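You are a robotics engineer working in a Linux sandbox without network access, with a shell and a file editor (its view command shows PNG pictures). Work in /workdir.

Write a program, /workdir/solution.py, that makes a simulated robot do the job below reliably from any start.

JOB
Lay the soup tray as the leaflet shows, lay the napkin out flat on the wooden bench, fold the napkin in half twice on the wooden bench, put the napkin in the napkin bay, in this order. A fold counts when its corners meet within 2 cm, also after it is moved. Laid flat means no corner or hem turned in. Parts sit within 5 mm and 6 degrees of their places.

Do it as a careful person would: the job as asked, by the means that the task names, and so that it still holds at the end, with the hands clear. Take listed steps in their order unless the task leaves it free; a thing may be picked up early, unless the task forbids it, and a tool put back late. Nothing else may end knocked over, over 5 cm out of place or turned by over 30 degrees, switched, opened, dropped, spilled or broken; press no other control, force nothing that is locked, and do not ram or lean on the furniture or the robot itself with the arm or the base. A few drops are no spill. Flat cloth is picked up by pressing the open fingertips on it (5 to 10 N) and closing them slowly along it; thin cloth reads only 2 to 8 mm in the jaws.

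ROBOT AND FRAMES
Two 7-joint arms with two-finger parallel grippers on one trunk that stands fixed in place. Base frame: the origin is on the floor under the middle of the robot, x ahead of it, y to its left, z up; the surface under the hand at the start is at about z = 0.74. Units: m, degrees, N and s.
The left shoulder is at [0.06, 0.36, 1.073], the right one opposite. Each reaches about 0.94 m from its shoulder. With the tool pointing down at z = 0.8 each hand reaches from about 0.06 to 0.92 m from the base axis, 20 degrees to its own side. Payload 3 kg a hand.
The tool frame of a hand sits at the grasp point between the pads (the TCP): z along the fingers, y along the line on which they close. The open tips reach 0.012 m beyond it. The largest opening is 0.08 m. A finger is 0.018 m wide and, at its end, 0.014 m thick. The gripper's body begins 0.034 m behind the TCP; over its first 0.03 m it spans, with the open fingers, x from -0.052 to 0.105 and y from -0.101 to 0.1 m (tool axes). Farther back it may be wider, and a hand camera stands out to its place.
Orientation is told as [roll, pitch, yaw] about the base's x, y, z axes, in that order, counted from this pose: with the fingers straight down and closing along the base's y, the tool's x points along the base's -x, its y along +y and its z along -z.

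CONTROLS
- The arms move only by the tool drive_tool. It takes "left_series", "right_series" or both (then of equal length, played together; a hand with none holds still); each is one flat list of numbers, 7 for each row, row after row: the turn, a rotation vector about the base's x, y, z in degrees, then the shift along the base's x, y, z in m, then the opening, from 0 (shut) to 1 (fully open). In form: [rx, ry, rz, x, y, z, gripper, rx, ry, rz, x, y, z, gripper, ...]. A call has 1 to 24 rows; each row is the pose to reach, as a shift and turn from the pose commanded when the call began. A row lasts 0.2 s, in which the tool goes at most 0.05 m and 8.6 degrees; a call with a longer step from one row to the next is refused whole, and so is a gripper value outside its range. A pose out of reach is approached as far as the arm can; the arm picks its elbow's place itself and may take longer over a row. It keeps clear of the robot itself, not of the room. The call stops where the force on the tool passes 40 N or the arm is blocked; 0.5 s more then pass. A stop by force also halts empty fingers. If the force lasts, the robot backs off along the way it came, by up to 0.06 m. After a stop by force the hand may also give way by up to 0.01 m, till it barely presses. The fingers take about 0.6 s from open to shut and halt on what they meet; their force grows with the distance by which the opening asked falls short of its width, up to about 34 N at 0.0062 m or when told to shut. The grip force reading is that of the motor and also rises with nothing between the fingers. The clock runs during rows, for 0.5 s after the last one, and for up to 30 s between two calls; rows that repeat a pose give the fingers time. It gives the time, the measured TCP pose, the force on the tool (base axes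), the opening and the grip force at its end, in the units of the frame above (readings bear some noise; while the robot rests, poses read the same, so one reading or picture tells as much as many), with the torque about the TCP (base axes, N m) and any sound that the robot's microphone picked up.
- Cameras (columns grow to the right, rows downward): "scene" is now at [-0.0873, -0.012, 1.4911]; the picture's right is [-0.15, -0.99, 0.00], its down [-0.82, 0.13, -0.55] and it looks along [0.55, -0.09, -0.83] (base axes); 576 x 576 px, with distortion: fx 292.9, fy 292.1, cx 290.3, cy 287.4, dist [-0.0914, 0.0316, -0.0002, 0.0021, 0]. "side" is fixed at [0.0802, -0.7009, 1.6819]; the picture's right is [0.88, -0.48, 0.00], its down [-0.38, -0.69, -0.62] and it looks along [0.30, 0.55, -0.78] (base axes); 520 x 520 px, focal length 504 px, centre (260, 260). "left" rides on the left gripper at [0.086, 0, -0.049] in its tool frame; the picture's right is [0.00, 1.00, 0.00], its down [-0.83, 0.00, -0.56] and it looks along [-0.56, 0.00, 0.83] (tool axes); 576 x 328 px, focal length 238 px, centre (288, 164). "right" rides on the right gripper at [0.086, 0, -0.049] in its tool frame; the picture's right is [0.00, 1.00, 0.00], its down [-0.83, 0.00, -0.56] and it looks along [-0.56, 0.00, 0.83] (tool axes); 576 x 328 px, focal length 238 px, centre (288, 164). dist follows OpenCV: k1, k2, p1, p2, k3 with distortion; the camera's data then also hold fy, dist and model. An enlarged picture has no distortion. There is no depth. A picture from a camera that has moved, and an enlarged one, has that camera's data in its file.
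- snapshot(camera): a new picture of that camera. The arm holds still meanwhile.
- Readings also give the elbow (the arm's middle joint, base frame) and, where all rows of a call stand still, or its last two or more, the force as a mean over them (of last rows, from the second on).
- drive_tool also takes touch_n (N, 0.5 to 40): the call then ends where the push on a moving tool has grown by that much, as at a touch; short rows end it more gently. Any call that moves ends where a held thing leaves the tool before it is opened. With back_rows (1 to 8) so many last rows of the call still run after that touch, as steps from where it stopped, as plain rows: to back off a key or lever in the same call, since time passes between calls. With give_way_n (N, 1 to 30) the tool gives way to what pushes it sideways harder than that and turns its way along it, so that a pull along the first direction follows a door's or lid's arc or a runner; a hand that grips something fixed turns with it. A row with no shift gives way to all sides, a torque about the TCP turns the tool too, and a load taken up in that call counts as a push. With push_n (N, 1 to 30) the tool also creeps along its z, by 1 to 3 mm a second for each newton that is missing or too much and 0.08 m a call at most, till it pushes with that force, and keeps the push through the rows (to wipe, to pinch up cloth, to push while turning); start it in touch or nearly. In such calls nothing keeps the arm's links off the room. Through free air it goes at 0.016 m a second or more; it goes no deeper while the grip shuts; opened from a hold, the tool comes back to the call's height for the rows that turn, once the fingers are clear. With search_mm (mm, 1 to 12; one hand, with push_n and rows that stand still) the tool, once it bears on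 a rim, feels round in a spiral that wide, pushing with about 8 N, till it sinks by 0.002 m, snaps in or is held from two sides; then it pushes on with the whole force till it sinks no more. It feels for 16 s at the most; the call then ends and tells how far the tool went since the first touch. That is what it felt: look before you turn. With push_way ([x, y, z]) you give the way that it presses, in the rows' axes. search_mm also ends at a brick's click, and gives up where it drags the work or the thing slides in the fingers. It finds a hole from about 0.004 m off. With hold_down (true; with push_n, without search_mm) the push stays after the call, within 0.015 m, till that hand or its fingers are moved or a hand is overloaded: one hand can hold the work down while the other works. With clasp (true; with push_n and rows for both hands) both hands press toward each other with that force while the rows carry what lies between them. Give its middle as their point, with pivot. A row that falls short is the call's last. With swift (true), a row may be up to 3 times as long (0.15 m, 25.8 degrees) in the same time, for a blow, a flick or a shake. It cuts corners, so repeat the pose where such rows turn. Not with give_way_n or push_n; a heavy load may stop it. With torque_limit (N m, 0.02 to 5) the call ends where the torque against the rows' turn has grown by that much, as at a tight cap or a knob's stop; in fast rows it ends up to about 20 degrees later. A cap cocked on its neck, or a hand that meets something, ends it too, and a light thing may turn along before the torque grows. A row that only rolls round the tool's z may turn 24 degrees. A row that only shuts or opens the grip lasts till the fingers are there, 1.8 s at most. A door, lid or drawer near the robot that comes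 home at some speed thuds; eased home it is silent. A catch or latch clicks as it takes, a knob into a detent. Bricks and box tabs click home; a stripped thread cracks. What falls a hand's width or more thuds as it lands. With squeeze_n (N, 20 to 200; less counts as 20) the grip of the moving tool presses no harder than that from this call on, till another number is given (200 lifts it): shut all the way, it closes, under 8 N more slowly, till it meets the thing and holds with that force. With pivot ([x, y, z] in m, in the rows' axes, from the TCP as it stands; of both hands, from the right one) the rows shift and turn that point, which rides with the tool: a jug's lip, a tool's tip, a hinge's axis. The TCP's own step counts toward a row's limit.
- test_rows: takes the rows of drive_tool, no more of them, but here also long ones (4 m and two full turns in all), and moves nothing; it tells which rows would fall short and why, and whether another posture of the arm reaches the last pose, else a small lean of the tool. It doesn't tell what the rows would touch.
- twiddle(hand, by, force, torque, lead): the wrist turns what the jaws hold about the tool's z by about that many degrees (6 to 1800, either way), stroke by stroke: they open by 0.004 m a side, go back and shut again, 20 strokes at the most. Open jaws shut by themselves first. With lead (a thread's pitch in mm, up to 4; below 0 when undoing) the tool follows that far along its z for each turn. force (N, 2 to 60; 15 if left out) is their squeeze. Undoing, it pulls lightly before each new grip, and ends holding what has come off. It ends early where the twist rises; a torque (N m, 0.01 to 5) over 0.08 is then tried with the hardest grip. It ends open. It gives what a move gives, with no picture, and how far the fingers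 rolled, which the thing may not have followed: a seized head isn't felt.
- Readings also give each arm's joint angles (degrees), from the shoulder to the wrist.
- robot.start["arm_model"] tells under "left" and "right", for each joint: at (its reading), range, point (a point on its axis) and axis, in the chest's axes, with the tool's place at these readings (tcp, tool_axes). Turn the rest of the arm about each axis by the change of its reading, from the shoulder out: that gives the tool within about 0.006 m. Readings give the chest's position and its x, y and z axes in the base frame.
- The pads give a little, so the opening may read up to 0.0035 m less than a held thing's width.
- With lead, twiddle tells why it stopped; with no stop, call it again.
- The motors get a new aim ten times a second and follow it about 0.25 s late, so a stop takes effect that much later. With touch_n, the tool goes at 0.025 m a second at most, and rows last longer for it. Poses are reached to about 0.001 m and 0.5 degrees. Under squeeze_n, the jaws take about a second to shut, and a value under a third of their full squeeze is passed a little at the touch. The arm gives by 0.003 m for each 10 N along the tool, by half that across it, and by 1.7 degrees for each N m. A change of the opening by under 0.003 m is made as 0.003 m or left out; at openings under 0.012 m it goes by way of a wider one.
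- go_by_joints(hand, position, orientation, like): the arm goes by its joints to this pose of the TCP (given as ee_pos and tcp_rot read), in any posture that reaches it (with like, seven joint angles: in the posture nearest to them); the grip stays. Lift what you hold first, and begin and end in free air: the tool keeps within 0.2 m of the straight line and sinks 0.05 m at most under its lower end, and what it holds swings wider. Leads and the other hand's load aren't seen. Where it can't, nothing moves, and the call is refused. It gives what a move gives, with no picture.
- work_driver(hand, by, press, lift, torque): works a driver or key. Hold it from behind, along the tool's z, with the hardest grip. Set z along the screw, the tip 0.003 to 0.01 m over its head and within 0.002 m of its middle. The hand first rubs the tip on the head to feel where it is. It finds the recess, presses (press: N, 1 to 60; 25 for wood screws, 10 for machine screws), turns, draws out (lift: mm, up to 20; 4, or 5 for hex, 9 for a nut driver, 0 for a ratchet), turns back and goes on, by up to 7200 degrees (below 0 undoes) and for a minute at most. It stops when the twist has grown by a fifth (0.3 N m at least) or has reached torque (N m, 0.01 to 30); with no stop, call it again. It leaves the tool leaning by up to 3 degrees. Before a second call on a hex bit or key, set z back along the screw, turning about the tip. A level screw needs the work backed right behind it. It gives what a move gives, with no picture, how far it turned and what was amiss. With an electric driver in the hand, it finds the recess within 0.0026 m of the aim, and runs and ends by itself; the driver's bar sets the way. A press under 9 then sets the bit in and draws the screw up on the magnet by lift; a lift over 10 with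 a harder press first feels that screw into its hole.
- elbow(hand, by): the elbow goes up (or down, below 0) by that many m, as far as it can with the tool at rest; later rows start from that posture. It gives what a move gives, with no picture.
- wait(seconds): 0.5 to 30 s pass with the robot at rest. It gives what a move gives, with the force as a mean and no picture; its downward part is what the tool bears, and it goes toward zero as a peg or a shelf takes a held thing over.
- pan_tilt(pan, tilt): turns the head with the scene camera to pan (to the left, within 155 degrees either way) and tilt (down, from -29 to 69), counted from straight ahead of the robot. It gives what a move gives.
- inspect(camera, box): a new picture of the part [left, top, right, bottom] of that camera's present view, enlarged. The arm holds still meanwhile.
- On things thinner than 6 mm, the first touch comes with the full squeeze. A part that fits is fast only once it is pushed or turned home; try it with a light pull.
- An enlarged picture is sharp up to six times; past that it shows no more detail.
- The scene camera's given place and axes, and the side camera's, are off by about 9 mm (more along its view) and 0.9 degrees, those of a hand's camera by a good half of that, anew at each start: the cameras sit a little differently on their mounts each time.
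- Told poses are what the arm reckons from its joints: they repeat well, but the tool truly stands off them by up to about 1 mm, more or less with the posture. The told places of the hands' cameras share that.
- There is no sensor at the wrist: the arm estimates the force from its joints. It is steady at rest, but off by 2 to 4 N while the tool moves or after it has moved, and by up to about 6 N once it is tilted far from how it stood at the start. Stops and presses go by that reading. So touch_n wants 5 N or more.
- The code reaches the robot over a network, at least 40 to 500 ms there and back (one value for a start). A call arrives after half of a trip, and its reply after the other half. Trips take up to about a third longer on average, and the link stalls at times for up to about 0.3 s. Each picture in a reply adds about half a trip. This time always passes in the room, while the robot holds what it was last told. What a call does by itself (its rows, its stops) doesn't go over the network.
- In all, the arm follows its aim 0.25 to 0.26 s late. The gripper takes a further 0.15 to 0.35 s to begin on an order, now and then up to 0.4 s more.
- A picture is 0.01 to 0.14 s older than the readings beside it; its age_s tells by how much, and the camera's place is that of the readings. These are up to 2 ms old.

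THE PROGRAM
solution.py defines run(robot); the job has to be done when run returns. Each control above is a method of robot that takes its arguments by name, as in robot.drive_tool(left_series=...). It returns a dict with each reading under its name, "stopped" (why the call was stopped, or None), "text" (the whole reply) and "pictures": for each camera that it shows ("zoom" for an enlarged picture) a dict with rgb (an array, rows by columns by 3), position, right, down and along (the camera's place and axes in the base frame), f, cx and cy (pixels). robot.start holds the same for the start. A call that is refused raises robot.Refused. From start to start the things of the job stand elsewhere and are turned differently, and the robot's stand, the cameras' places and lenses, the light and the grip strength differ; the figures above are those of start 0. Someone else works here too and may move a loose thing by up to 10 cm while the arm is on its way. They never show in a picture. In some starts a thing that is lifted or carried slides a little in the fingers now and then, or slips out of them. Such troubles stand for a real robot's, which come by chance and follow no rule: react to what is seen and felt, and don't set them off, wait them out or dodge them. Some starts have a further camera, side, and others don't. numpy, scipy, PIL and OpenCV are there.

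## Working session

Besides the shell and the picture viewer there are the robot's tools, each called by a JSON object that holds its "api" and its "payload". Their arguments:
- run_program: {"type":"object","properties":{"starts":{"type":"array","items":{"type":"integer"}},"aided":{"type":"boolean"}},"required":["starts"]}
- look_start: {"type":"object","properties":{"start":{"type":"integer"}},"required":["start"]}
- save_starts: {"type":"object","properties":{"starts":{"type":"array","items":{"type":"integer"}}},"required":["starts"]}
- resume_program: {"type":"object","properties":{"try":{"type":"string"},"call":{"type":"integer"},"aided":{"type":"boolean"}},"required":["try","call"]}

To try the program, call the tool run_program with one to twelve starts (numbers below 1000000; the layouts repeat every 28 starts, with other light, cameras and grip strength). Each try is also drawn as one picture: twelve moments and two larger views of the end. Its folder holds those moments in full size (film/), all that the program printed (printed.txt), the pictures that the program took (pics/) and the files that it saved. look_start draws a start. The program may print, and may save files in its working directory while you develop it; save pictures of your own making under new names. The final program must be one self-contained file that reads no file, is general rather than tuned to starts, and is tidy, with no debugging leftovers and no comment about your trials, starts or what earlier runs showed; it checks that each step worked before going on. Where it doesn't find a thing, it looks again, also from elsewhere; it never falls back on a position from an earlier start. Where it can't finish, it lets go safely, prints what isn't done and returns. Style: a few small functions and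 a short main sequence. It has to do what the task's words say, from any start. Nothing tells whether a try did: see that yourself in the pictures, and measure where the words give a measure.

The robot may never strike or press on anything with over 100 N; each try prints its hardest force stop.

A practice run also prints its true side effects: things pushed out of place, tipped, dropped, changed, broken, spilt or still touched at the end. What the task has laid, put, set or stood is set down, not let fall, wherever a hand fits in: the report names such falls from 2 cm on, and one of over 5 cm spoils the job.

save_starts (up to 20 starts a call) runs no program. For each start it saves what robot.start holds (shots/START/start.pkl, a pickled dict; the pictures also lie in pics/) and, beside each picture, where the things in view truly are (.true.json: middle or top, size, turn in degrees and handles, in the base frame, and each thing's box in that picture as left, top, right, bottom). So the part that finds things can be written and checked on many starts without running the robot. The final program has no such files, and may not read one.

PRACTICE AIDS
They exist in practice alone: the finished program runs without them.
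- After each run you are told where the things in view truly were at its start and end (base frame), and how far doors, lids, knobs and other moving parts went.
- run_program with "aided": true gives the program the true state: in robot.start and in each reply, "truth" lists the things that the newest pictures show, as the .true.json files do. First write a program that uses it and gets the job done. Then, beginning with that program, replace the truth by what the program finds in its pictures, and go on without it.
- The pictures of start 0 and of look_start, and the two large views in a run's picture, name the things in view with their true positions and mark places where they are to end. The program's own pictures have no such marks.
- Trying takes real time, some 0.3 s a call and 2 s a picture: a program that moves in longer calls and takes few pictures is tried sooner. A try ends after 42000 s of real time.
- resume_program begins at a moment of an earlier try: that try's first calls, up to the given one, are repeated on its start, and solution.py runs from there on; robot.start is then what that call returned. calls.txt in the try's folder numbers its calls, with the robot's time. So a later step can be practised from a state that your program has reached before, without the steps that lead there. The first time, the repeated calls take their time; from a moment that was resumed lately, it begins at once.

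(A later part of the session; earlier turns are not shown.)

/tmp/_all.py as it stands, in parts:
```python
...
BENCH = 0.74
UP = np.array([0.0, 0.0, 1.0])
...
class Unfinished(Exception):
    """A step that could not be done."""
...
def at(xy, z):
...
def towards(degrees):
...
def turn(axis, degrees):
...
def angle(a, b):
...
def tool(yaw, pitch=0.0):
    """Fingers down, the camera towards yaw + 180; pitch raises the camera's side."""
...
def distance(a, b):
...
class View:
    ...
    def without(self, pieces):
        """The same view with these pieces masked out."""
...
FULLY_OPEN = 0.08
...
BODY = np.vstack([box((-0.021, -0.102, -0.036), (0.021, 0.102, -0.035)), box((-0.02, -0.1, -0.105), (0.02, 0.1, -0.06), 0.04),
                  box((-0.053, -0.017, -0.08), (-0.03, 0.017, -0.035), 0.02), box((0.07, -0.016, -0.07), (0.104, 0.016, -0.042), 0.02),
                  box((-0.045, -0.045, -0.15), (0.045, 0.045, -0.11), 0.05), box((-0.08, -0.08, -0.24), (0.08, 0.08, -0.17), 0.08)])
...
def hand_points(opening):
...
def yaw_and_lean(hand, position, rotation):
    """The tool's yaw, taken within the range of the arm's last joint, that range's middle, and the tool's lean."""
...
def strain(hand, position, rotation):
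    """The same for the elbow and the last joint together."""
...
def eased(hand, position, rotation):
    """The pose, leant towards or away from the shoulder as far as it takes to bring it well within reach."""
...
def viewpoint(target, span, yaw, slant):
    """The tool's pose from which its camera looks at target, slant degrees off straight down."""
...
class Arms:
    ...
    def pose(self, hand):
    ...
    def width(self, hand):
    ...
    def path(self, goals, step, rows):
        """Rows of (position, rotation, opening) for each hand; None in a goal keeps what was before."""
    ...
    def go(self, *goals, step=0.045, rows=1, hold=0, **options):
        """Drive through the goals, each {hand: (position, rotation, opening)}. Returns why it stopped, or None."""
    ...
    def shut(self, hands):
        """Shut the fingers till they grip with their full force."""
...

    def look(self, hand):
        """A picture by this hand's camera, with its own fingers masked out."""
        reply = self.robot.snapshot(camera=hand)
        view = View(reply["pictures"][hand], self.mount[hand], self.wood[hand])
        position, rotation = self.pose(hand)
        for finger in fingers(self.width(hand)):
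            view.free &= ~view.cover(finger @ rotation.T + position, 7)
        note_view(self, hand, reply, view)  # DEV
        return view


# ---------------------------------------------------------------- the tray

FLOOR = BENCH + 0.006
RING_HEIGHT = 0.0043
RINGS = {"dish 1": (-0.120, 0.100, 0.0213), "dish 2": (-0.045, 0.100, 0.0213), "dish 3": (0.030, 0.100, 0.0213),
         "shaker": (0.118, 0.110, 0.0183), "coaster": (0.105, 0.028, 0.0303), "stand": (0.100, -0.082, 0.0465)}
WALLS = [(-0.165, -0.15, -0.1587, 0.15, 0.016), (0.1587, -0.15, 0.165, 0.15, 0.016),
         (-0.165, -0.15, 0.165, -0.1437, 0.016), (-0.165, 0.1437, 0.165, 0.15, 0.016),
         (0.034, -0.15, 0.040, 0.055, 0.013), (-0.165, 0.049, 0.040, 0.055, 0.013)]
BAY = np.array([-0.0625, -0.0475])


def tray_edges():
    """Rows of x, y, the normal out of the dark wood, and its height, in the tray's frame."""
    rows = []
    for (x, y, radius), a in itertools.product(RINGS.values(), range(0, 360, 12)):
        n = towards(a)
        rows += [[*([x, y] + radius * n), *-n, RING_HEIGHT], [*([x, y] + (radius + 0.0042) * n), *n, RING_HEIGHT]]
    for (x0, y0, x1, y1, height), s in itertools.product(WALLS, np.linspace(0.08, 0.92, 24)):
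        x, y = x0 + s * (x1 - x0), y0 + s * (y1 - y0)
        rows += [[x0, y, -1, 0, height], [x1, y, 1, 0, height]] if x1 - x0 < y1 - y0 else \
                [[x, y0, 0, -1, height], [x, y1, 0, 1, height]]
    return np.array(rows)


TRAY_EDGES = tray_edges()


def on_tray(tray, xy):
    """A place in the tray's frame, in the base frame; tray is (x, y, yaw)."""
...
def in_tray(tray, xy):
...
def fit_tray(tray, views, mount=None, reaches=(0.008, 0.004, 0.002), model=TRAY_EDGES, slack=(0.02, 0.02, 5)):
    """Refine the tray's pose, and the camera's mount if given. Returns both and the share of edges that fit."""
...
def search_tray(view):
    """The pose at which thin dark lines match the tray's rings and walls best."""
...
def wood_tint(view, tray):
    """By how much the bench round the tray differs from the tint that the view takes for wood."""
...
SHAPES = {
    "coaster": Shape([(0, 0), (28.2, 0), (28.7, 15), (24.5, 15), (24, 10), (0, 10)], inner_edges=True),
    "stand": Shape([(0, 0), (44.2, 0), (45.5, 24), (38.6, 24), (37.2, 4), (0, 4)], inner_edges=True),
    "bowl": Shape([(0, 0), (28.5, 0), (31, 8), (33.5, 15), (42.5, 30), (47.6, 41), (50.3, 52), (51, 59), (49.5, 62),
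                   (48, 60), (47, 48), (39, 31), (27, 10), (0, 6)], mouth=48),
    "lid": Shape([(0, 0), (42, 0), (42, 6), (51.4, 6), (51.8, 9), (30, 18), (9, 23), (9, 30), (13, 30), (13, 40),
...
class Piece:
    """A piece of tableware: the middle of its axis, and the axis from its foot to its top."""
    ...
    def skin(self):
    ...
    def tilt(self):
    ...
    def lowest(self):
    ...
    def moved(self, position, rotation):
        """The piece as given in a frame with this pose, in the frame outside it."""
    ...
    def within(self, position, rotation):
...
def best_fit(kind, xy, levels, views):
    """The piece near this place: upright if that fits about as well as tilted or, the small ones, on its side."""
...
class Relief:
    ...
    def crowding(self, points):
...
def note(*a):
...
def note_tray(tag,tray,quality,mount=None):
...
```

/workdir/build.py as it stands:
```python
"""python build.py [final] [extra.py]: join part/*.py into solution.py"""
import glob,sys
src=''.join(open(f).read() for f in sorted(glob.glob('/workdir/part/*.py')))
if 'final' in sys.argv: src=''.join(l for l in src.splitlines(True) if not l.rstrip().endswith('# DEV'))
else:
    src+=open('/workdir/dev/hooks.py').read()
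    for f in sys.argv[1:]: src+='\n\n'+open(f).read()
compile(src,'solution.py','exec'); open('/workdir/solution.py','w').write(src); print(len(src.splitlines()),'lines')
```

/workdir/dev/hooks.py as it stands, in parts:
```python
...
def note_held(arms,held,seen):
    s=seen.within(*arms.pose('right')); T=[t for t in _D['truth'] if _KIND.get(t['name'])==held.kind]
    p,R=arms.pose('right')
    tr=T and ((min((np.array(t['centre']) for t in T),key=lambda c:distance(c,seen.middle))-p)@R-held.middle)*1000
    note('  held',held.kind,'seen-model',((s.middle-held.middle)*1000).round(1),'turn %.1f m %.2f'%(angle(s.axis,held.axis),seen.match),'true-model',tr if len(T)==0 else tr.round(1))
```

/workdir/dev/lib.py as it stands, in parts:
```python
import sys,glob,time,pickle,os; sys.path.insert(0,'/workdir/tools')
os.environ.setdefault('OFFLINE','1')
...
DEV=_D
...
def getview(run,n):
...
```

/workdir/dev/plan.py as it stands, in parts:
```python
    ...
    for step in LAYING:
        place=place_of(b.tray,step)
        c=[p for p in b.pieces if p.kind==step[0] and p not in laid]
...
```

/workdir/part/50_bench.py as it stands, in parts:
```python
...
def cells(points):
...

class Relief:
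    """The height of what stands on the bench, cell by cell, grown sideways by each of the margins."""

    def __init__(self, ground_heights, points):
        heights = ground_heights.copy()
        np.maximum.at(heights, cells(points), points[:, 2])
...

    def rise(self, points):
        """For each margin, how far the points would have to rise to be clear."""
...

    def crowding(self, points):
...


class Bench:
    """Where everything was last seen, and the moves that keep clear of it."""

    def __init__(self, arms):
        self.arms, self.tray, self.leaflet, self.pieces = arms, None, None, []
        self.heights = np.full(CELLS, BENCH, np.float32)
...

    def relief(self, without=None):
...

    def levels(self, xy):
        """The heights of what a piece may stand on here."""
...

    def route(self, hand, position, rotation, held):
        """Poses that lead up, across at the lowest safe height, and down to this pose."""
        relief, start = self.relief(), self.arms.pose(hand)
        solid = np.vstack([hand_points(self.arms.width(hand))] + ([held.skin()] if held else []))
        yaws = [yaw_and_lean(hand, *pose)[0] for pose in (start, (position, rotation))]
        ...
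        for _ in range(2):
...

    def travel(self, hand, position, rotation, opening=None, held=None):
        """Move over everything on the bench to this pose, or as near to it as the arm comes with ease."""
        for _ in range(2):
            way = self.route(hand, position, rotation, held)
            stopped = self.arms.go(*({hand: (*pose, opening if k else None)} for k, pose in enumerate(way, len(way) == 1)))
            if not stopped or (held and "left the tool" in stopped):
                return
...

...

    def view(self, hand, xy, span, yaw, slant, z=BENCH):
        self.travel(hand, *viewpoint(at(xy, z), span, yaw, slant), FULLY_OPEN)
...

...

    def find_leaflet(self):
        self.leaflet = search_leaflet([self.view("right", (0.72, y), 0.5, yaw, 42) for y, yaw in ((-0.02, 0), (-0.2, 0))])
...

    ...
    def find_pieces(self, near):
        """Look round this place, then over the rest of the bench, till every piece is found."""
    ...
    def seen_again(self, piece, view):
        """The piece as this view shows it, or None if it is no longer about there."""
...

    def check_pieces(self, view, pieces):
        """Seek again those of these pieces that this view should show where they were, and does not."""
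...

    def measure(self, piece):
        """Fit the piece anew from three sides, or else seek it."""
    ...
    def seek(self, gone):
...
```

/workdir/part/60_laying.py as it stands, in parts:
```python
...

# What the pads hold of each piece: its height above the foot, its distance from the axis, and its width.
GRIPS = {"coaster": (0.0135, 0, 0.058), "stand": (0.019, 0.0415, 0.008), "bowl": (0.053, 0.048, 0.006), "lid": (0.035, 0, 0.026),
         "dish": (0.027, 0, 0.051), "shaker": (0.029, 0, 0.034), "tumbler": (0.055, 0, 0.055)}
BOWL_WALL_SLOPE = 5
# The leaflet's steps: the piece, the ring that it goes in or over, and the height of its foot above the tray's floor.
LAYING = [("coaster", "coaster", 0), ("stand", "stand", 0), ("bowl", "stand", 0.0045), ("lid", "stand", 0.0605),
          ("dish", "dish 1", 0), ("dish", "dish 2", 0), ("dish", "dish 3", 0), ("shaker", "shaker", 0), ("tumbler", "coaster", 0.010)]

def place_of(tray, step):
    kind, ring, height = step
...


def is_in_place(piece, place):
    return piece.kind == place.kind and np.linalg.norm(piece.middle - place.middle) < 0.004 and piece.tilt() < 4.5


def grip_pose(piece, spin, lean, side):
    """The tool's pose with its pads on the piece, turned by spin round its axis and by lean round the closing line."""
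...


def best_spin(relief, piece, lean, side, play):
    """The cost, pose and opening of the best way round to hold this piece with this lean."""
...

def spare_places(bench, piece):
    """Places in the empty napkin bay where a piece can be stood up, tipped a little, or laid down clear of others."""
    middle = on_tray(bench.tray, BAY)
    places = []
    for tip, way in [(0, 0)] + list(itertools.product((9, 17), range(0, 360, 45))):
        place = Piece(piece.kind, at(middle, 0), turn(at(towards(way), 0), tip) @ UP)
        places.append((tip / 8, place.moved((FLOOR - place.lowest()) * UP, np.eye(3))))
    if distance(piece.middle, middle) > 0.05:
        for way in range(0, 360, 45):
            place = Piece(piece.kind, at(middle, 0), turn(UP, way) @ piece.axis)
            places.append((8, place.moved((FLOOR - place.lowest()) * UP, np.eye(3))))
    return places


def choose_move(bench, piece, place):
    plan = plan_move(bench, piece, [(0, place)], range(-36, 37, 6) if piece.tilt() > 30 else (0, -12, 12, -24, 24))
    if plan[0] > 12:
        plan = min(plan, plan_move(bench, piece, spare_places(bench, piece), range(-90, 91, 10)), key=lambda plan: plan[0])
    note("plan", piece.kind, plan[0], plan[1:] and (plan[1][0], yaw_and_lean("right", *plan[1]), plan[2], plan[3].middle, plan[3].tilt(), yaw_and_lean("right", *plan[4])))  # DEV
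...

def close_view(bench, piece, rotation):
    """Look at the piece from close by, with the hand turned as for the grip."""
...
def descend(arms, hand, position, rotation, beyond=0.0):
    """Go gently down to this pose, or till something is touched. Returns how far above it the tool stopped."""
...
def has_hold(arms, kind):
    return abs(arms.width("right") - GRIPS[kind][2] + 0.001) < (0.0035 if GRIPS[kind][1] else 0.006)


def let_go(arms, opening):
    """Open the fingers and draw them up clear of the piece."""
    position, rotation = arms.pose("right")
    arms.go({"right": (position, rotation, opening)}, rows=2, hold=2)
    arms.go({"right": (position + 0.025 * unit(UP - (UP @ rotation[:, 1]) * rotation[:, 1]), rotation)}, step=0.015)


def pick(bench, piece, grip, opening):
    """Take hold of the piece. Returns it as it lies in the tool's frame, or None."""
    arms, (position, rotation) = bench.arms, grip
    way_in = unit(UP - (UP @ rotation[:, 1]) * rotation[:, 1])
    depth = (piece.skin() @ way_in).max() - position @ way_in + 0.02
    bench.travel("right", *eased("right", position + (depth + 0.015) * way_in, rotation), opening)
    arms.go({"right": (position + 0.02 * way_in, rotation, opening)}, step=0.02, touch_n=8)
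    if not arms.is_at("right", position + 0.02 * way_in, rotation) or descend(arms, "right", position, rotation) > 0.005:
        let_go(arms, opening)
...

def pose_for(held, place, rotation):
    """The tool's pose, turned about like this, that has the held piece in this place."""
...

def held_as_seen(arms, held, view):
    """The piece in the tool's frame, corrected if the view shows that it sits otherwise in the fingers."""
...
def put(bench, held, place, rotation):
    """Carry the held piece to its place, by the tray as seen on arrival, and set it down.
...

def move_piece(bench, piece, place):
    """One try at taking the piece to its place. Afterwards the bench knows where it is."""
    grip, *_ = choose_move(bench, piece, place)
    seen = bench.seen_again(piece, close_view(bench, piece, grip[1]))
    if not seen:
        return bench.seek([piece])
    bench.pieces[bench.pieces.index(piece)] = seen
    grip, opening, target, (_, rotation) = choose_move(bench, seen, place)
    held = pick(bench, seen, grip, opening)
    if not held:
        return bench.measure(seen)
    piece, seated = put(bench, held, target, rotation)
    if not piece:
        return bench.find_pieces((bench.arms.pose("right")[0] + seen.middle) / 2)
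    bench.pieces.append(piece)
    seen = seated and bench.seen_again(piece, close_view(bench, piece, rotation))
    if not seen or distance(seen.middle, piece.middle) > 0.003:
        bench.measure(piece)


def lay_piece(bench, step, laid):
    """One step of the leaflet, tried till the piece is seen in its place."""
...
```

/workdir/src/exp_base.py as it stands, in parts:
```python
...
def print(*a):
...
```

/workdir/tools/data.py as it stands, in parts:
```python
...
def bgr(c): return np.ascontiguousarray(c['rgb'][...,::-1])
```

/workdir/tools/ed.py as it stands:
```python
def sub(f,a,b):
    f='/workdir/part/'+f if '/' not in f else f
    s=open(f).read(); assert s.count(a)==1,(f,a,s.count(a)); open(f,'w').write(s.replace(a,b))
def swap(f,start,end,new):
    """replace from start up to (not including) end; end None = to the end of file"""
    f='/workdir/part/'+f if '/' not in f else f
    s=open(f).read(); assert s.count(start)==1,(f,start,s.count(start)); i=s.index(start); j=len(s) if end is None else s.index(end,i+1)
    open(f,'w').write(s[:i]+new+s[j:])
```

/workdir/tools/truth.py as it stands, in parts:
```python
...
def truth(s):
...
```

```bash
cd /workdir; for s in 5 13; do grep -h -E 'held |set down|searched|measured|repose|local' runs/041_start$s/log.txt | grep -v '^  go t' | sed 's/seen-model//; s/true-model/T/' | cut -c1-100 | awk '/held/{n++; if(n%2==1){m=$8; printf "%s exp %s |",$2,$(NF-4)} else {$1="";$2=""; printf "%s",$0}; next} /local/{printf " L %s %s %s tr %s %s",$2,$3,$4,$7,$8; next} /set down/{printf " | sd %s\n",$4; next} {print}' | head -12; done;  grep 'plan shaker' runs/041_start13/log.txt | cut -c1-250
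```

```text
tray searched [0.4207 -0.0917 265] 0.904
coaster exp 0.88 |  [2.4 0.6 -1.5] turn 1.3 m 0.80 T [0.4 0.4 -0.3] L [0.4224 -0.0955 264.6] tr ((0.422 -0.096 | sd 0.0001095
stand exp 0.76 |  [1.3 1.2 1.4] turn 3.8 m 0.80 T [1.8 -0.2 0.3] L [0.4227 -0.0956 264.7] tr ((0.422 -0.096 | sd 0.0001331
bowl exp 0.59 |  [-1.5 -2.3 -0.4] turn 0.9 m 0.70 T [-2.4 -1.6 -0.6] L [0.4226 -0.0955 264.6] tr ((0.422 -0.096 | sd 0.0008394
  measured bowl [0.3335 -0.1853 0.7815] tilt 0.0 m 0.72 c 0.83 (moved [2 2.1 0]) true err [0.5 0.7 -
lid exp 0.76 |  [1.1 0.2 0.3] turn 1.8 m 0.76 T [0.6 0 0.8] L [0.4226 -0.0957 264.6] tr ((0.422 -0.096 | sd 0.0001506
dish exp 0.50 |  [3.7 0.5 -3] turn 1.2 m 0.82 T [-0.1 0.7 0.7] L [0.422 -0.0959 264.6] tr ((0.422 -0.096 | sd 0.00435
searched [-0.0087 -0.0029 0.0039] , tilt: [-7.0, 52.7]
  measured dish [0.5244 0.0148 0.763] tilt 0.0 m 0.69 c 0.65 (moved [-8.4 0.6 -0]) true err [0.4 0.8
dish exp 0.65 |  [1.1 -0.3 -2.9] turn 1.4 m 0.90 T [-0.9 -0.2 -0.8] L [0.4168 -0.097 265.4] tr ((0.417 -0.097 | sd 0.003126
searched [0.0023 -0.0035 0.0026] , tilt: [-7.0, 52.7]
  measured dish [0.5305 0.0143 0.763] tilt 0.0 m 0.64 c 0.68 (moved [4.3 -0.2 -0]) true err [0.5 0.3
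tray searched [0.4635 -0.0218 86.63] 0.739
coaster exp 0.86 |  [-0.7 0.2 -0.1] turn 0.4 m 0.83 T [-1.1 0.1 -0.3] L [0.4609 -0.0204 86.76] tr ((0.462 -0.02 | sd 3.049e-05
stand exp 0.74 |  [-0.2 0.7 0.7] turn 2.0 m 0.82 T [-1 0.6 0.2] L [0.4607 -0.0201 86.79] tr ((0.462 -0.02 | sd -0.0001589
bowl exp 0.59 |  [-1.5 2.4 -1.8] turn 0.5 m 0.72 T [-3.9 1.3 -0.2] L [0.4607 -0.0203 86.77] tr ((0.462 -0.02 | sd 0.0005136
  measured bowl [0.5482 0.0795 0.7815] tilt 0.0 m 0.60 c 0.86 (moved [0 4.5 -0]) true err [1.2 0.5 -
lid exp 0.78 |  [0.8 0.2 -0.1] turn 2.9 m 0.77 T [0.3 -0.6 0.7] L [0.4603 -0.0195 86.76] tr ((0.462 -0.02 | sd 1.319e-05
dish exp 0.58 |  [-0.1 0 -0.4] turn 6.0 m 0.72 T [-1.4 -0.5 0] L [0.4614 -0.0203 86.74] tr ((0.462 -0.02 | sd 0.001171
dish exp 0.76 |  [3.5 0.6 -2.9] turn 0.2 m 0.98 T [0.8 -0.1 0.2] L [0.4609 -0.0202 86.82] tr ((0.462 -0.02 | sd 0.002593
searched [0.0027 0.0007 0.0027] , tilt: [-6.0, 57.0]
  measured dish [0.3614 -0.0588 0.763] tilt 0.0 m 0.68 c 0.75 (moved [2.9 0.8 -0]) true err [0.4 0.2
dish exp 0.65 |  [3.3 0.6 -3.5] turn 0.7 m 0.98 T [-0 0.3 -0.9] L [0.4612 -0.0197 86.53] tr ((0.462 -0.02 | sd 0.003505
searched [0.0006 -0.0029 0.0028] , tilt: [-6.0, 57.0]
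plan shaker inf ()
```

```bash
cd /workdir; cat > /tmp/e.py <<'E'
import sys; sys.path.insert(0,'/workdir/tools')
from ed import *
swap('60_laying.py','def held_as_seen','def move_piece','''def put(bench, place, rotation):
    """Carry the held piece to its place, by the tray as seen on arrival, and set it down.

    Returns the piece as it should stand now, or None if it was lost, and whether it went all the way down.
    """
    arms, held, tray = bench.arms, bench.held, bench.tray
    for _ in range(3):
        position, rotation = pose_for(held, place, rotation)
        bench.travel("right", *eased("right", position + 0.06 * UP, rotation))
        if has_hold(arms, held.kind):
            bench.follow_tray(bench.look("right"))
        if not has_hold(arms, held.kind):
            bench.held = None
            return None, False
        place, shift, tray = moved_with(place, tray, bench.tray), distance(tray, bench.tray), bench.tray
        if shift < 0.01:
            break
    position, rotation = pose_for(held, place, rotation)
    arms.go({"right": (position + 0.025 * UP, rotation)}, step=0.02, hold=1, touch_n=8)
    short = descend(arms, "right", position, rotation, 0.004)
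    note("set down", held.kind, short, arms.pose("right")[0] - position)  # DEV
    bench.held, lost = None, not has_hold(arms, held.kind)
    let_go(arms, min(GRIPS[held.kind][2] + 0.009, FULLY_OPEN))
    if 1 < place.tilt() < 30:
        return Piece(place.kind, at(place.middle, FLOOR + place.shape.height / 2)), False
    return place, abs(short) < 0.0025 and place.tilt() < 1 and not lost


''')
swap('60_laying.py','def move_piece','def lay_piece','''def move_piece(bench, piece, place):
    """One try at taking the piece to its place. Afterwards the bench knows where it is."""
    grip, *_ = choose_move(bench, piece, place)
    piece = bench.refresh(piece, close_view(bench, piece, grip[1]))
    if not piece:
        return
    grip, opening, target, (_, rotation) = choose_move(bench, piece, place)
    if not pick(bench, piece, grip, opening):
        return bench.measure(piece)
    placed, seated = put(bench, target, rotation)
    if not placed:
        return bench.find_pieces((bench.arms.pose("right")[0] + piece.middle) / 2)
    bench.pieces.append(placed)
    seen = seated and bench.seen_again(placed, close_view(bench, placed, rotation))
    if seen and distance(seen.middle, placed.middle) < 0.003:
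        bench.pieces[-1] = seen
    else:
        bench.measure(placed)


''')
swap('60_laying.py','def lay_piece',None,'''def lay_piece(bench, step):
    """One step of the leaflet, tried till the piece is seen in its place."""
    def nearest():
        return min((p for p in bench.loose(step) if p.kind == step[0]), key=lambda p: distance(p.middle, place_of(bench, step).middle))

    for _ in range(6):
        if is_in_place(nearest(), place_of(bench, step)):
            return
        bench.check_pieces(bench.view("right", nearest().middle, 0.33, 20, 5), [p for p in bench.pieces if not bench.is_on_tray(p.middle)])
        move_piece(bench, nearest(), place_of(bench, step))
    raise Unfinished(f"the {step[0]} could not be put in its place")


def lay_tray(bench):
    for step in LAYING:
        lay_piece(bench, step)
''')
sub('60_laying.py','''        return min((p for p in bench.loose(step) if p.kind == step[0]), key=lambda p: distance(p.middle, place_of(bench, step).middle))
''','''        earlier = [place_of(bench, other) for other in LAYING[:LAYING.index(step)] if other[0] == step[0]]
        loose = [p for p in bench.pieces if p.kind == step[0] and all(distance(p.middle, q.middle) > 0.015 for q in earlier)]
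        return min(loose, key=lambda piece: distance(piece.middle, place_of(bench, step).middle))
''')
swap('60_laying.py','def place_of','def is_in_place','''def place_of(bench, step):
    """The piece as it is to stand: over its ring, drawn a little towards what it stands on."""
    kind, ring, height = step
    middle = on_tray(bench.tray, RINGS[ring])
    below = [p.middle[:2] for p in bench.pieces if p.kind != kind and p.lowest() < FLOOR + height and distance(p.middle, middle) < 0.005]
    return Piece(kind, at(np.mean([middle] + below[-1:], axis=0), FLOOR + height + SHAPES[kind].height / 2))


''')
sub('60_laying.py','''    """Take hold of the piece. Returns it as it lies in the tool's frame, or None."""''','''    """Take hold of the piece, and tell whether that worked."""''')
swap('60_laying.py','''        let_go(arms, opening)
        return None
    held =''','def pose_for','''        let_go(arms, opening)
        return False
    held = piece.within(position + rotation @ ((arms.pose("right")[0] - position) @ rotation * [1, 0, 1]), rotation)
    arms.go({"right": (None, None, GRIPS[piece.kind][2] + 0.004)})
    arms.shut(["right"])
    note("gripped", piece.kind, arms.width("right"), arms.state["right_grip_force"])  # DEV
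    if not has_hold(arms, piece.kind):
        let_go(arms, opening)
        return False
    bench.pieces.remove(piece)
    bench.held = held
    return True


''')
sub('50_bench.py','''self.arms, self.tray, self.leaflet, self.pieces = arms, None, None, []''','''self.arms, self.tray, self.leaflet, self.pieces, self.held = arms, None, None, [], None''')
sub('50_bench.py','''    """Where everything was last seen, and the moves that keep clear of it."""''','''    """Where everything was last seen, and the moves that keep clear of it. held is the piece in the right tool's frame."""''')
swap('50_bench.py','    def levels(','    def route','''    def is_on_tray(self, xy):
        return np.all(abs(in_tray(self.tray, xy)) < [0.16, 0.145])

    def levels(self, xy):
        """The heights of what a piece may stand on here."""
        return (FLOOR,) if self.is_on_tray(xy) else (BENCH, BENCH + 0.01)

''')
sub('50_bench.py','def route(self, hand, position, rotation, held):','def route(self, hand, position, rotation):')
sub('50_bench.py','([held.skin()] if held else [])','([self.held.skin()] if self.held and hand == "right" else [])')
sub('50_bench.py','opening=None, held=None):','opening=None):')
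sub('50_bench.py','self.route(hand, position, rotation, held)','self.route(hand, position, rotation)')
sub('50_bench.py','if not stopped or (held and "left the tool" in stopped):','if not stopped or "left the tool" in stopped:')
swap('50_bench.py','    def view(','    def find_leaflet','''    def look(self, hand):
        return self.arms.look(hand).without([self.held.moved(*self.arms.pose("right"))] if self.held else [])

    def view(self, hand, xy, span, yaw, slant, z=BENCH):
        self.travel(hand, *viewpoint(at(xy, z), span, yaw, slant), None if self.held else FULLY_OPEN)
        return self.look(hand)

    def set_tray(self, tray):
        """Take this for the tray's pose; what stands on it has gone along."""
        self.pieces = [moved_with(p, self.tray, tray) if self.is_on_tray(p.middle) else p for p in self.pieces]
        self.tray = tray

    def find_tray(self):
        """Find the tray, and by it the right camera's true place on its mount and the colour of the bench's wood."""
        arms = self.arms
        for xy in ((0.45, -0.05), (0.45, -0.25), (0.45, 0.1), (0.38, -0.1)):
            overview = self.view("right", xy, 0.48, 0, 0)
            tray, _, quality = fit_tray(search_tray(overview), [overview])
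            note("tray searched", tray, quality)  # DEV
            if quality > 0.3:
                self.set_tray(tray)
                views = [overview] + [self.view("right", tray, *how) for how in ((0.34, 100, 15), (0.26, -60, 20))]
                views = [view.without(self.pieces) for view in views]
                tray, mount, quality = fit_tray(tray, views, arms.mount["right"], (0.014, 0.01, 0.006, 0.003, 0.002))
                note_tray("tray", tray, quality, mount)  # DEV
                if quality > 0.5:
                    self.set_tray(tray)
                    arms.mount["right"], arms.wood["right"] = mount, arms.wood["right"] + wood_tint(overview, tray)
                    return
        raise Unfinished("the tray was not found")

    def follow_tray(self, view):
        """Bring the tray's pose up to date by this view, or seek the tray anew if it has been moved."""
        tray, _, quality = fit_tray(self.tray, [view.without(self.pieces)], reaches=(0.005, 0.002, 0.001), slack=(0.002, 0.002, 0.3))
        note_tray("local", tray, quality)  # DEV
        if quality > 0.45:
            self.set_tray(tray)
        else:
            self.find_tray()

''')
sub('50_bench.py','''    def check_pieces(''','''    def refresh(self, piece, view):
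        """The piece as this view shows it; if it is gone, it is sought and None returned."""
        seen = self.seen_again(piece, view)
        if seen:
            self.pieces[self.pieces.index(piece)] = seen
        else:
            self.seek([piece])
        return seen

    def check_pieces(''')
sub('50_bench.py','''class Relief:''','''def moved_with(piece, before, after):
    """The piece after the tray under it has gone from one pose to the other."""
    return piece.within(at(before, 0), turn(UP, before[2])).moved(at(after, 0), turn(UP, after[2]))


class Relief:''')
sub('60_laying.py','''        grip, *_ = choose''','''        grip, *_ = choose''') if 0 else None
E
python /tmp/e.py; sed -i 's/place_of(b.tray,step)/place_of(b,step)/' dev/plan.py; cat > dev/t9.py <<'E'
from lib import *
import re
T=truth(13); b=Bench(None)
t=[t for t in T if t['name']=='soup tray'][0]; b.tray=np.r_[t['centre'][:2],t['yaw']]
b.leaflet=np.array([float(x) for x in re.search(r'leaflet \[(.*?)\]',open('runs/041_start13/log.txt').read())[1].split()]); print(b.leaflet)
print([l for l in open('runs/041_start13/log.txt') if 'leaflet' in l])
v=getview('041_start13',len(glob.glob('runs/041_start13/view*')))
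sh=best_fit('shaker',np.array([.65,-.393]),(0.74,.75),[getview('041_start13',n) for n in (6,7,8)]); print(sh.middle,sh.axis)
b.pieces=[sh,Piece('tumbler',[.518,-.359,.786])]+[place_of(b,s) for s in LAYING[:7]]
R=b.relief(sh)
for lean in range(-90,91,15):
    c,g,o=best_spin(R,sh,lean,0,(.018,.01))
    if g: print(lean,round(c,1),g[0],g[1][:,2],R.rise(hand_points(o)[:len(BODY)]@g[1].T+g[0]),R.rise(hand_points(o)[len(BODY):]@g[1].T+g[0]))
cv2.imwrite('view/a.png',bgr(v.picture))
E
python dev/t9.py
```

```text
[ 0.68 -0.17 -5.  ]
['  leaflet [0.68 -0.17 -5] [0.0033 0.0003 -1]\n']
[ 0.6502 -0.3917  0.7571] [ 0.9898 -0.1376 -0.0361]
-90 24.7 [ 0.6563 -0.3927  0.7619] [-0.0312  0.038  -0.9988] [0.0439 0.0482 0.0526 0.0698] [0.011  0.0112 0.0197 0.0328]
-75 25.0 [ 0.6574 -0.3929  0.7616] [-0.2863  0.0723 -0.9554] [0.0722 0.0766 0.0852 0.0982] [0.0086 0.0089 0.0175 0.0305]
-60 25.8 [ 0.658  -0.3929  0.7611] [-0.5219  0.1017 -0.8469] [0.1435 0.1435 0.1435 0.1435] [0.0096 0.0139 0.0219 0.0355]
-45 28.8 [ 0.658  -0.3929  0.7603] [-0.7219  0.1242 -0.6807] [0.1886 0.1886 0.1886 0.1886] [0.0306 0.0309 0.0395 0.0528]
45 29.0 [ 0.658  -0.3929  0.7603] [-0.7219  0.1242 -0.6807] [0.228  0.2366 0.2453 0.2582] [0.0306 0.0309 0.0395 0.0528]
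60 27.1 [ 0.658  -0.3929  0.7611] [-0.5219  0.1017 -0.8469] [0.1989 0.2076 0.214  0.2292] [0.0096 0.0139 0.0219 0.0355]
75 26.3 [ 0.6574 -0.3929  0.7616] [-0.2863  0.0723 -0.9554] [0.167  0.1756 0.1843 0.1972] [0.0086 0.0089 0.0175 0.0305]
90 25.9 [ 0.6563 -0.3927  0.7619] [-0.0312  0.038  -0.9988] [0.1252 0.1339 0.1382 0.1555] [0.011  0.0112 0.0197 0.0328]
```

View /workdir/view/a.png

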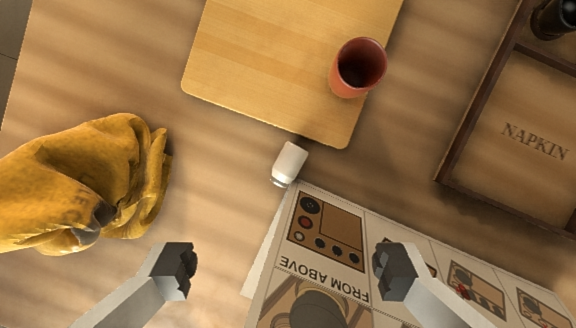

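```bash
cd /workdir; cat > /tmp/e.py <<'E'
import sys; sys.path.insert(0,'/workdir/tools')
from ed import *
swap('60_laying.py','# What the pads hold','BOWL_WALL_SLOPE = 5','''# The width of what the pads hold of each piece, and where they may hold it: how high above the foot, how far off the axis.
WIDTHS = {"coaster": 0.058, "stand": 0.007, "bowl": 0.007, "lid": 0.026, "dish": 0.051, "shaker": 0.034, "tumbler": 0.055}
HOLDS = {"coaster": [(0.0135, 0), (0.016, 0)], "stand": [(0.021, 0.0415), (0.021, -0.0415)], "bowl": [(0.053, 0.048), (0.053, -0.048)],
         "lid": [(0.036, 0)], "dish": [(0.028, 0)], "shaker": [(0.030, 0), (0.020, 0)], "tumbler": [(0.055, 0), (0.040, 0)]}
''')
swap('60_laying.py','def grip_pose','def spare_places','''def grip_pose(piece, hold, lean, spin):
    """The tool's pose with its pads on the piece, turned by spin round its axis and by lean round the closing line."""
    height, offset = hold
    level = piece.axes @ tool(spin)
    rotation = level @ turn([1, 0, 0], np.sign(offset) * BOWL_WALL_SLOPE * (piece.kind == "bowl")) @ turn([0, 1, 0], lean)
    return piece.level(height) + offset * level[:, 1] - 0.005 * rotation[:, 2], rotation


def best_spin(relief, piece, hold, lean, play):
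    """The cost, pose and opening of the best way round to hold the piece like this."""
    best = (np.inf, None, None)
    for spin in range(0, 360, 6):
        position, rotation = grip_pose(piece, hold, lean, spin)
        slope, steep = abs(angle(rotation[:, 1], UP) - 90), angle(rotation[:, 2], -UP)
        if slope < 20 and steep < 52:
            effort = max(strain("right", position + height * UP, rotation) for height in (0, 0.02))
            for gap in play:
                opening = min(WIDTHS[piece.kind] + gap, FULLY_OPEN)
                cost = relief.crowding(hand_points(opening) @ rotation.T + position) + (play[0] - gap) / 0.008
                cost += 2 * effort ** 2 + 20 * (effort > 1) + slope / 8 + (steep / 30) ** 2
                cost += abs(np.subtract(*yaw_and_lean("right", position, rotation)[:2])) / 300
                best = min(best, (cost, (position, rotation), opening), key=lambda option: option[0])
    return best


def plan_move(bench, piece, places, leans):
    """The cheapest way to take the piece to one of these (cost, place): cost, grip, opening, place and last pose."""
    relief, holds, best = bench.relief(without=piece), HOLDS[piece.kind], (40,)
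    grips = [(*best_spin(relief, piece, hold, lean, (0.018, 0.010)), hold, lean) for hold in holds for lean in leans]
    for cost, grip, opening, hold, lean in sorted(grips, key=lambda option: option[0]):
        cost += 100 * (holds[0][0] - hold[0]) ** 2 / 0.01 + 400 * max(0, hold[0] - holds[0][0])
        for extra, place in places:
            if cost + extra < best[0]:
                more, pose, _ = best_spin(relief, place, hold, lean, (0.009,))
                best = min(best, (cost + extra + more, grip, opening, place, pose), key=lambda plan: plan[0])
    return best


''')
sub('60_laying.py','''        cost += 100 * (holds[0][0] - hold[0]) ** 2 / 0.01 + 400 * max(0, hold[0] - holds[0][0])
''','''        cost += hold[0] != holds[0][0]
''')
sub('60_laying.py','range(-90, 91, 10)','range(-132, 133, 12)')
sub('60_laying.py','''abs(arms.width("right") - GRIPS[kind][2] + 0.001) < (0.0035 if GRIPS[kind][1] else 0.006)''','''abs(arms.width("right") - WIDTHS[kind] + 0.001) < min(0.006, 0.6 * WIDTHS[kind])''')
s=open('/workdir/part/60_laying.py').read().replace('GRIPS[piece.kind][2]','WIDTHS[piece.kind]').replace('GRIPS[held.kind][2]','WIDTHS[held.kind]'); open('/workdir/part/60_laying.py','w').write(s); assert 'GRIPS' not in s
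E
python /tmp/e.py; python - <<'E'
s=open('/workdir/dev/t9.py').read()
s=s[:s.index('R=b.relief(sh)')]+'''
t0=time.time(); g,o,target,pose=choose_move(b,sh,place_of(b,LAYING[7])); print(time.time()-t0,target.axis)
b.pieces[0]=target; g,o,target,pose=choose_move(b,target,place_of(b,LAYING[7])); print(time.time()-t0,target.axis)
'''
open('/workdir/dev/t9.py','w').write(s)
E
python dev/t9.py; python dev/plan.py 7 11 18
```

```text
[ 0.68 -0.17 -5.  ]
['  leaflet [0.68 -0.17 -5] [0.0033 0.0003 -1]\n']
[ 0.6502 -0.3917  0.7571] [ 0.9898 -0.1376 -0.0361]
plan shaker 13.11 ([0.6409 -0.3911 0.7623] (171.5 39.29 [0.1266 -0.0874 0]) 0.052 [0.5062 -0.0849 0.763] 92.07 (81.95 79.03 [-0.0725 -0.0235 0]))
2.488330364227295 [-0.1376 -0.9898 -0.0361]
plan shaker 29.58 ([0.5054 -0.0893 0.7665] (82.79 62.59 [0.7582 -0.1331 0]) 0.052 [0.5062 -0.0849 0.775] 0.0001146 (168 90.91 [-0.1742 -0.8194 0]))
7 coa 2.4/12 sta 2.1/24 bow 1.3/5 lid 0.2/0 dis 0.3/0 dis 0.2/0 dis 0.4/12 sha 2.2/24 tum 1.4/24 8.4s
11 coa 1.3/0 sta 1.5/24 bow 2.7/24 lid 0.0/0 dis 0.1/0 dis 0.0/0 dis 0.0/0 sha 0.0/0 tum 0.1/0 7.3s
18 coa 1.5/0 sta 1.4/12 bow 1.3/5 lid 0.0/0 dis 0.0/0 dis 0.2/0 dis 0.1/0 sha 0.4/12 tum 0.0/0 8.3sTraceback (most recent call last):
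  File "/workdir/dev/t9.py", line 12, in <module>
    b.pieces[0]=target; g,o,target,pose=choose_move(b,target,place_of(b,LAYING[7])); print(time.time()-t0,target.axis)
                                        ~~~~~~~~~~~^^^^^^^^^^^^^^^^^^^^^^^^^^^^^^^^
  File "/tmp/_all.py", line 993, in choose_move
    raise Unfinished(f"there is no room to take hold of the {piece.kind}")
lib.Unfinished: there is no room to take hold of the shaker
```

```bash
cd /workdir; cat > /tmp/e.py <<'E'
import sys; sys.path.insert(0,'/workdir/tools')
from ed import *
swap('60_laying.py','def spare_places','def choose_move','''def spare_places(bench, piece):
    """Free places, each with its cost, where the piece can be stood up, stood up all but a little, or laid down anew."""
    relief, places = bench.relief(without=piece), []
    for spot in [*bench.vacated, at(on_tray(bench.tray, BAY), FLOOR)]:
        axes = [(0, UP)] + [(tip / 6, turn(at(towards(a), 0), tip) @ UP) for tip in (8, 16) for a in range(0, 360, 45)]
        axes += [(9, turn(UP, a) @ piece.axis) for a in range(0, 360, 45) if distance(piece.middle, spot) > 0.05]
        for cost, axis in axes:
            place = Piece(piece.kind, spot, axis)
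            place = Piece(piece.kind, spot + (spot[2] - place.lowest()) * UP, axis)
            if relief.rise(place.skin() + 0.005 * UP)[2] < 0:
                places.append((cost, place))
    return sorted(places, key=lambda option: option[0])


''')
sub('60_laying.py','''    if 1 < place.tilt() < 30:
        return Piece(place.kind, at(place.middle, FLOOR + place.shape.height / 2)), False''','''    if 1 < place.tilt() < 30:
        return Piece(place.kind, at(place.level(0), place.lowest() + place.shape.height / 2)), False''')
sub('60_laying.py','''    bench.held = held
''','''    bench.held = held
    if piece.kind == "lid" and piece.tilt() < 1 and not bench.is_on_tray(piece.middle):
        bench.vacated.append(piece.level(0))
''')
sub('60_laying.py','''        place, shift, tray = moved_with(place, tray, bench.tray), distance(tray, bench.tray), bench.tray
        if shift < 0.01:
            break
''','''        if not bench.is_on_tray(place.middle, tray):
            break
        place, shift, tray = moved_with(place, tray, bench.tray), distance(tray, bench.tray), bench.tray
        if shift < 0.01:
            break
''')
swap('60_laying.py','    arms, held, tray = bench.arms, bench.held, bench.tray','    position, rotation = pose_for(held, place, rotation)\n    arms.go({"right": (position + 0.025','''    arms, held, goes_on_tray = bench.arms, bench.held, bench.is_on_tray(place.middle)
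    for _ in range(3):
        position, rotation = pose_for(held, place, rotation)
        bench.travel("right", *eased("right", position + 0.06 * UP, rotation))
        before = bench.tray
        if goes_on_tray and has_hold(arms, held.kind):
            bench.follow_tray(bench.look("right"))
            place = moved_with(place, before, bench.tray)
        if not has_hold(arms, held.kind):
            bench.held = None
            return None, False
        if distance(before, bench.tray) < 0.01:
            break
''')
sub('50_bench.py','''        self.arms, self.tray, self.leaflet, self.pieces, self.held = arms, None, None, [], None
''','''        self.arms, self.tray, self.leaflet, self.held = arms, None, None, None
        self.pieces, self.vacated = [], []
''')
s=open('/workdir/dev/t9.py').read().replace("t0=time.time(); g,o","b.vacated=[np.array([.443,-.463,.75])]; b.heights[cells([.32,-.61])[0]:cells([.56,-.28])[0],cells([.32,-.61])[1]:cells([.56,-.28])[1]]=.75\nt0=time.time(); g,o"); open('/workdir/dev/t9.py','w').write(s)
E
python /tmp/e.py; python dev/t9.py; python build.py
```

```text
[ 0.68 -0.17 -5.  ]
['  leaflet [0.68 -0.17 -5] [0.0033 0.0003 -1]\n']
[ 0.6502 -0.3917  0.7571] [ 0.9898 -0.1376 -0.0361]
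plan shaker 14.01 ([0.6409 -0.3911 0.7623] (171.5 39.29 [0.1266 -0.0874 0]) 0.052 [0.443 -0.463 0.767] 92.07 (37.16 32.14 [-0.0263 0.0661 0]))
4.355276584625244 [-0.7972 -0.6026 -0.0361]
plan shaker 6.034 ([0.4401 -0.4653 0.7712] (36.81 14.97 [0.3514 -0.4361 0]) 0.052 [0.5062 -0.0849 0.7769] 8 (180 89.01 [-0 -0.9076 0]))
9.755923748016357 [ 0.1392 -0.      0.9903]
1184 lines
```

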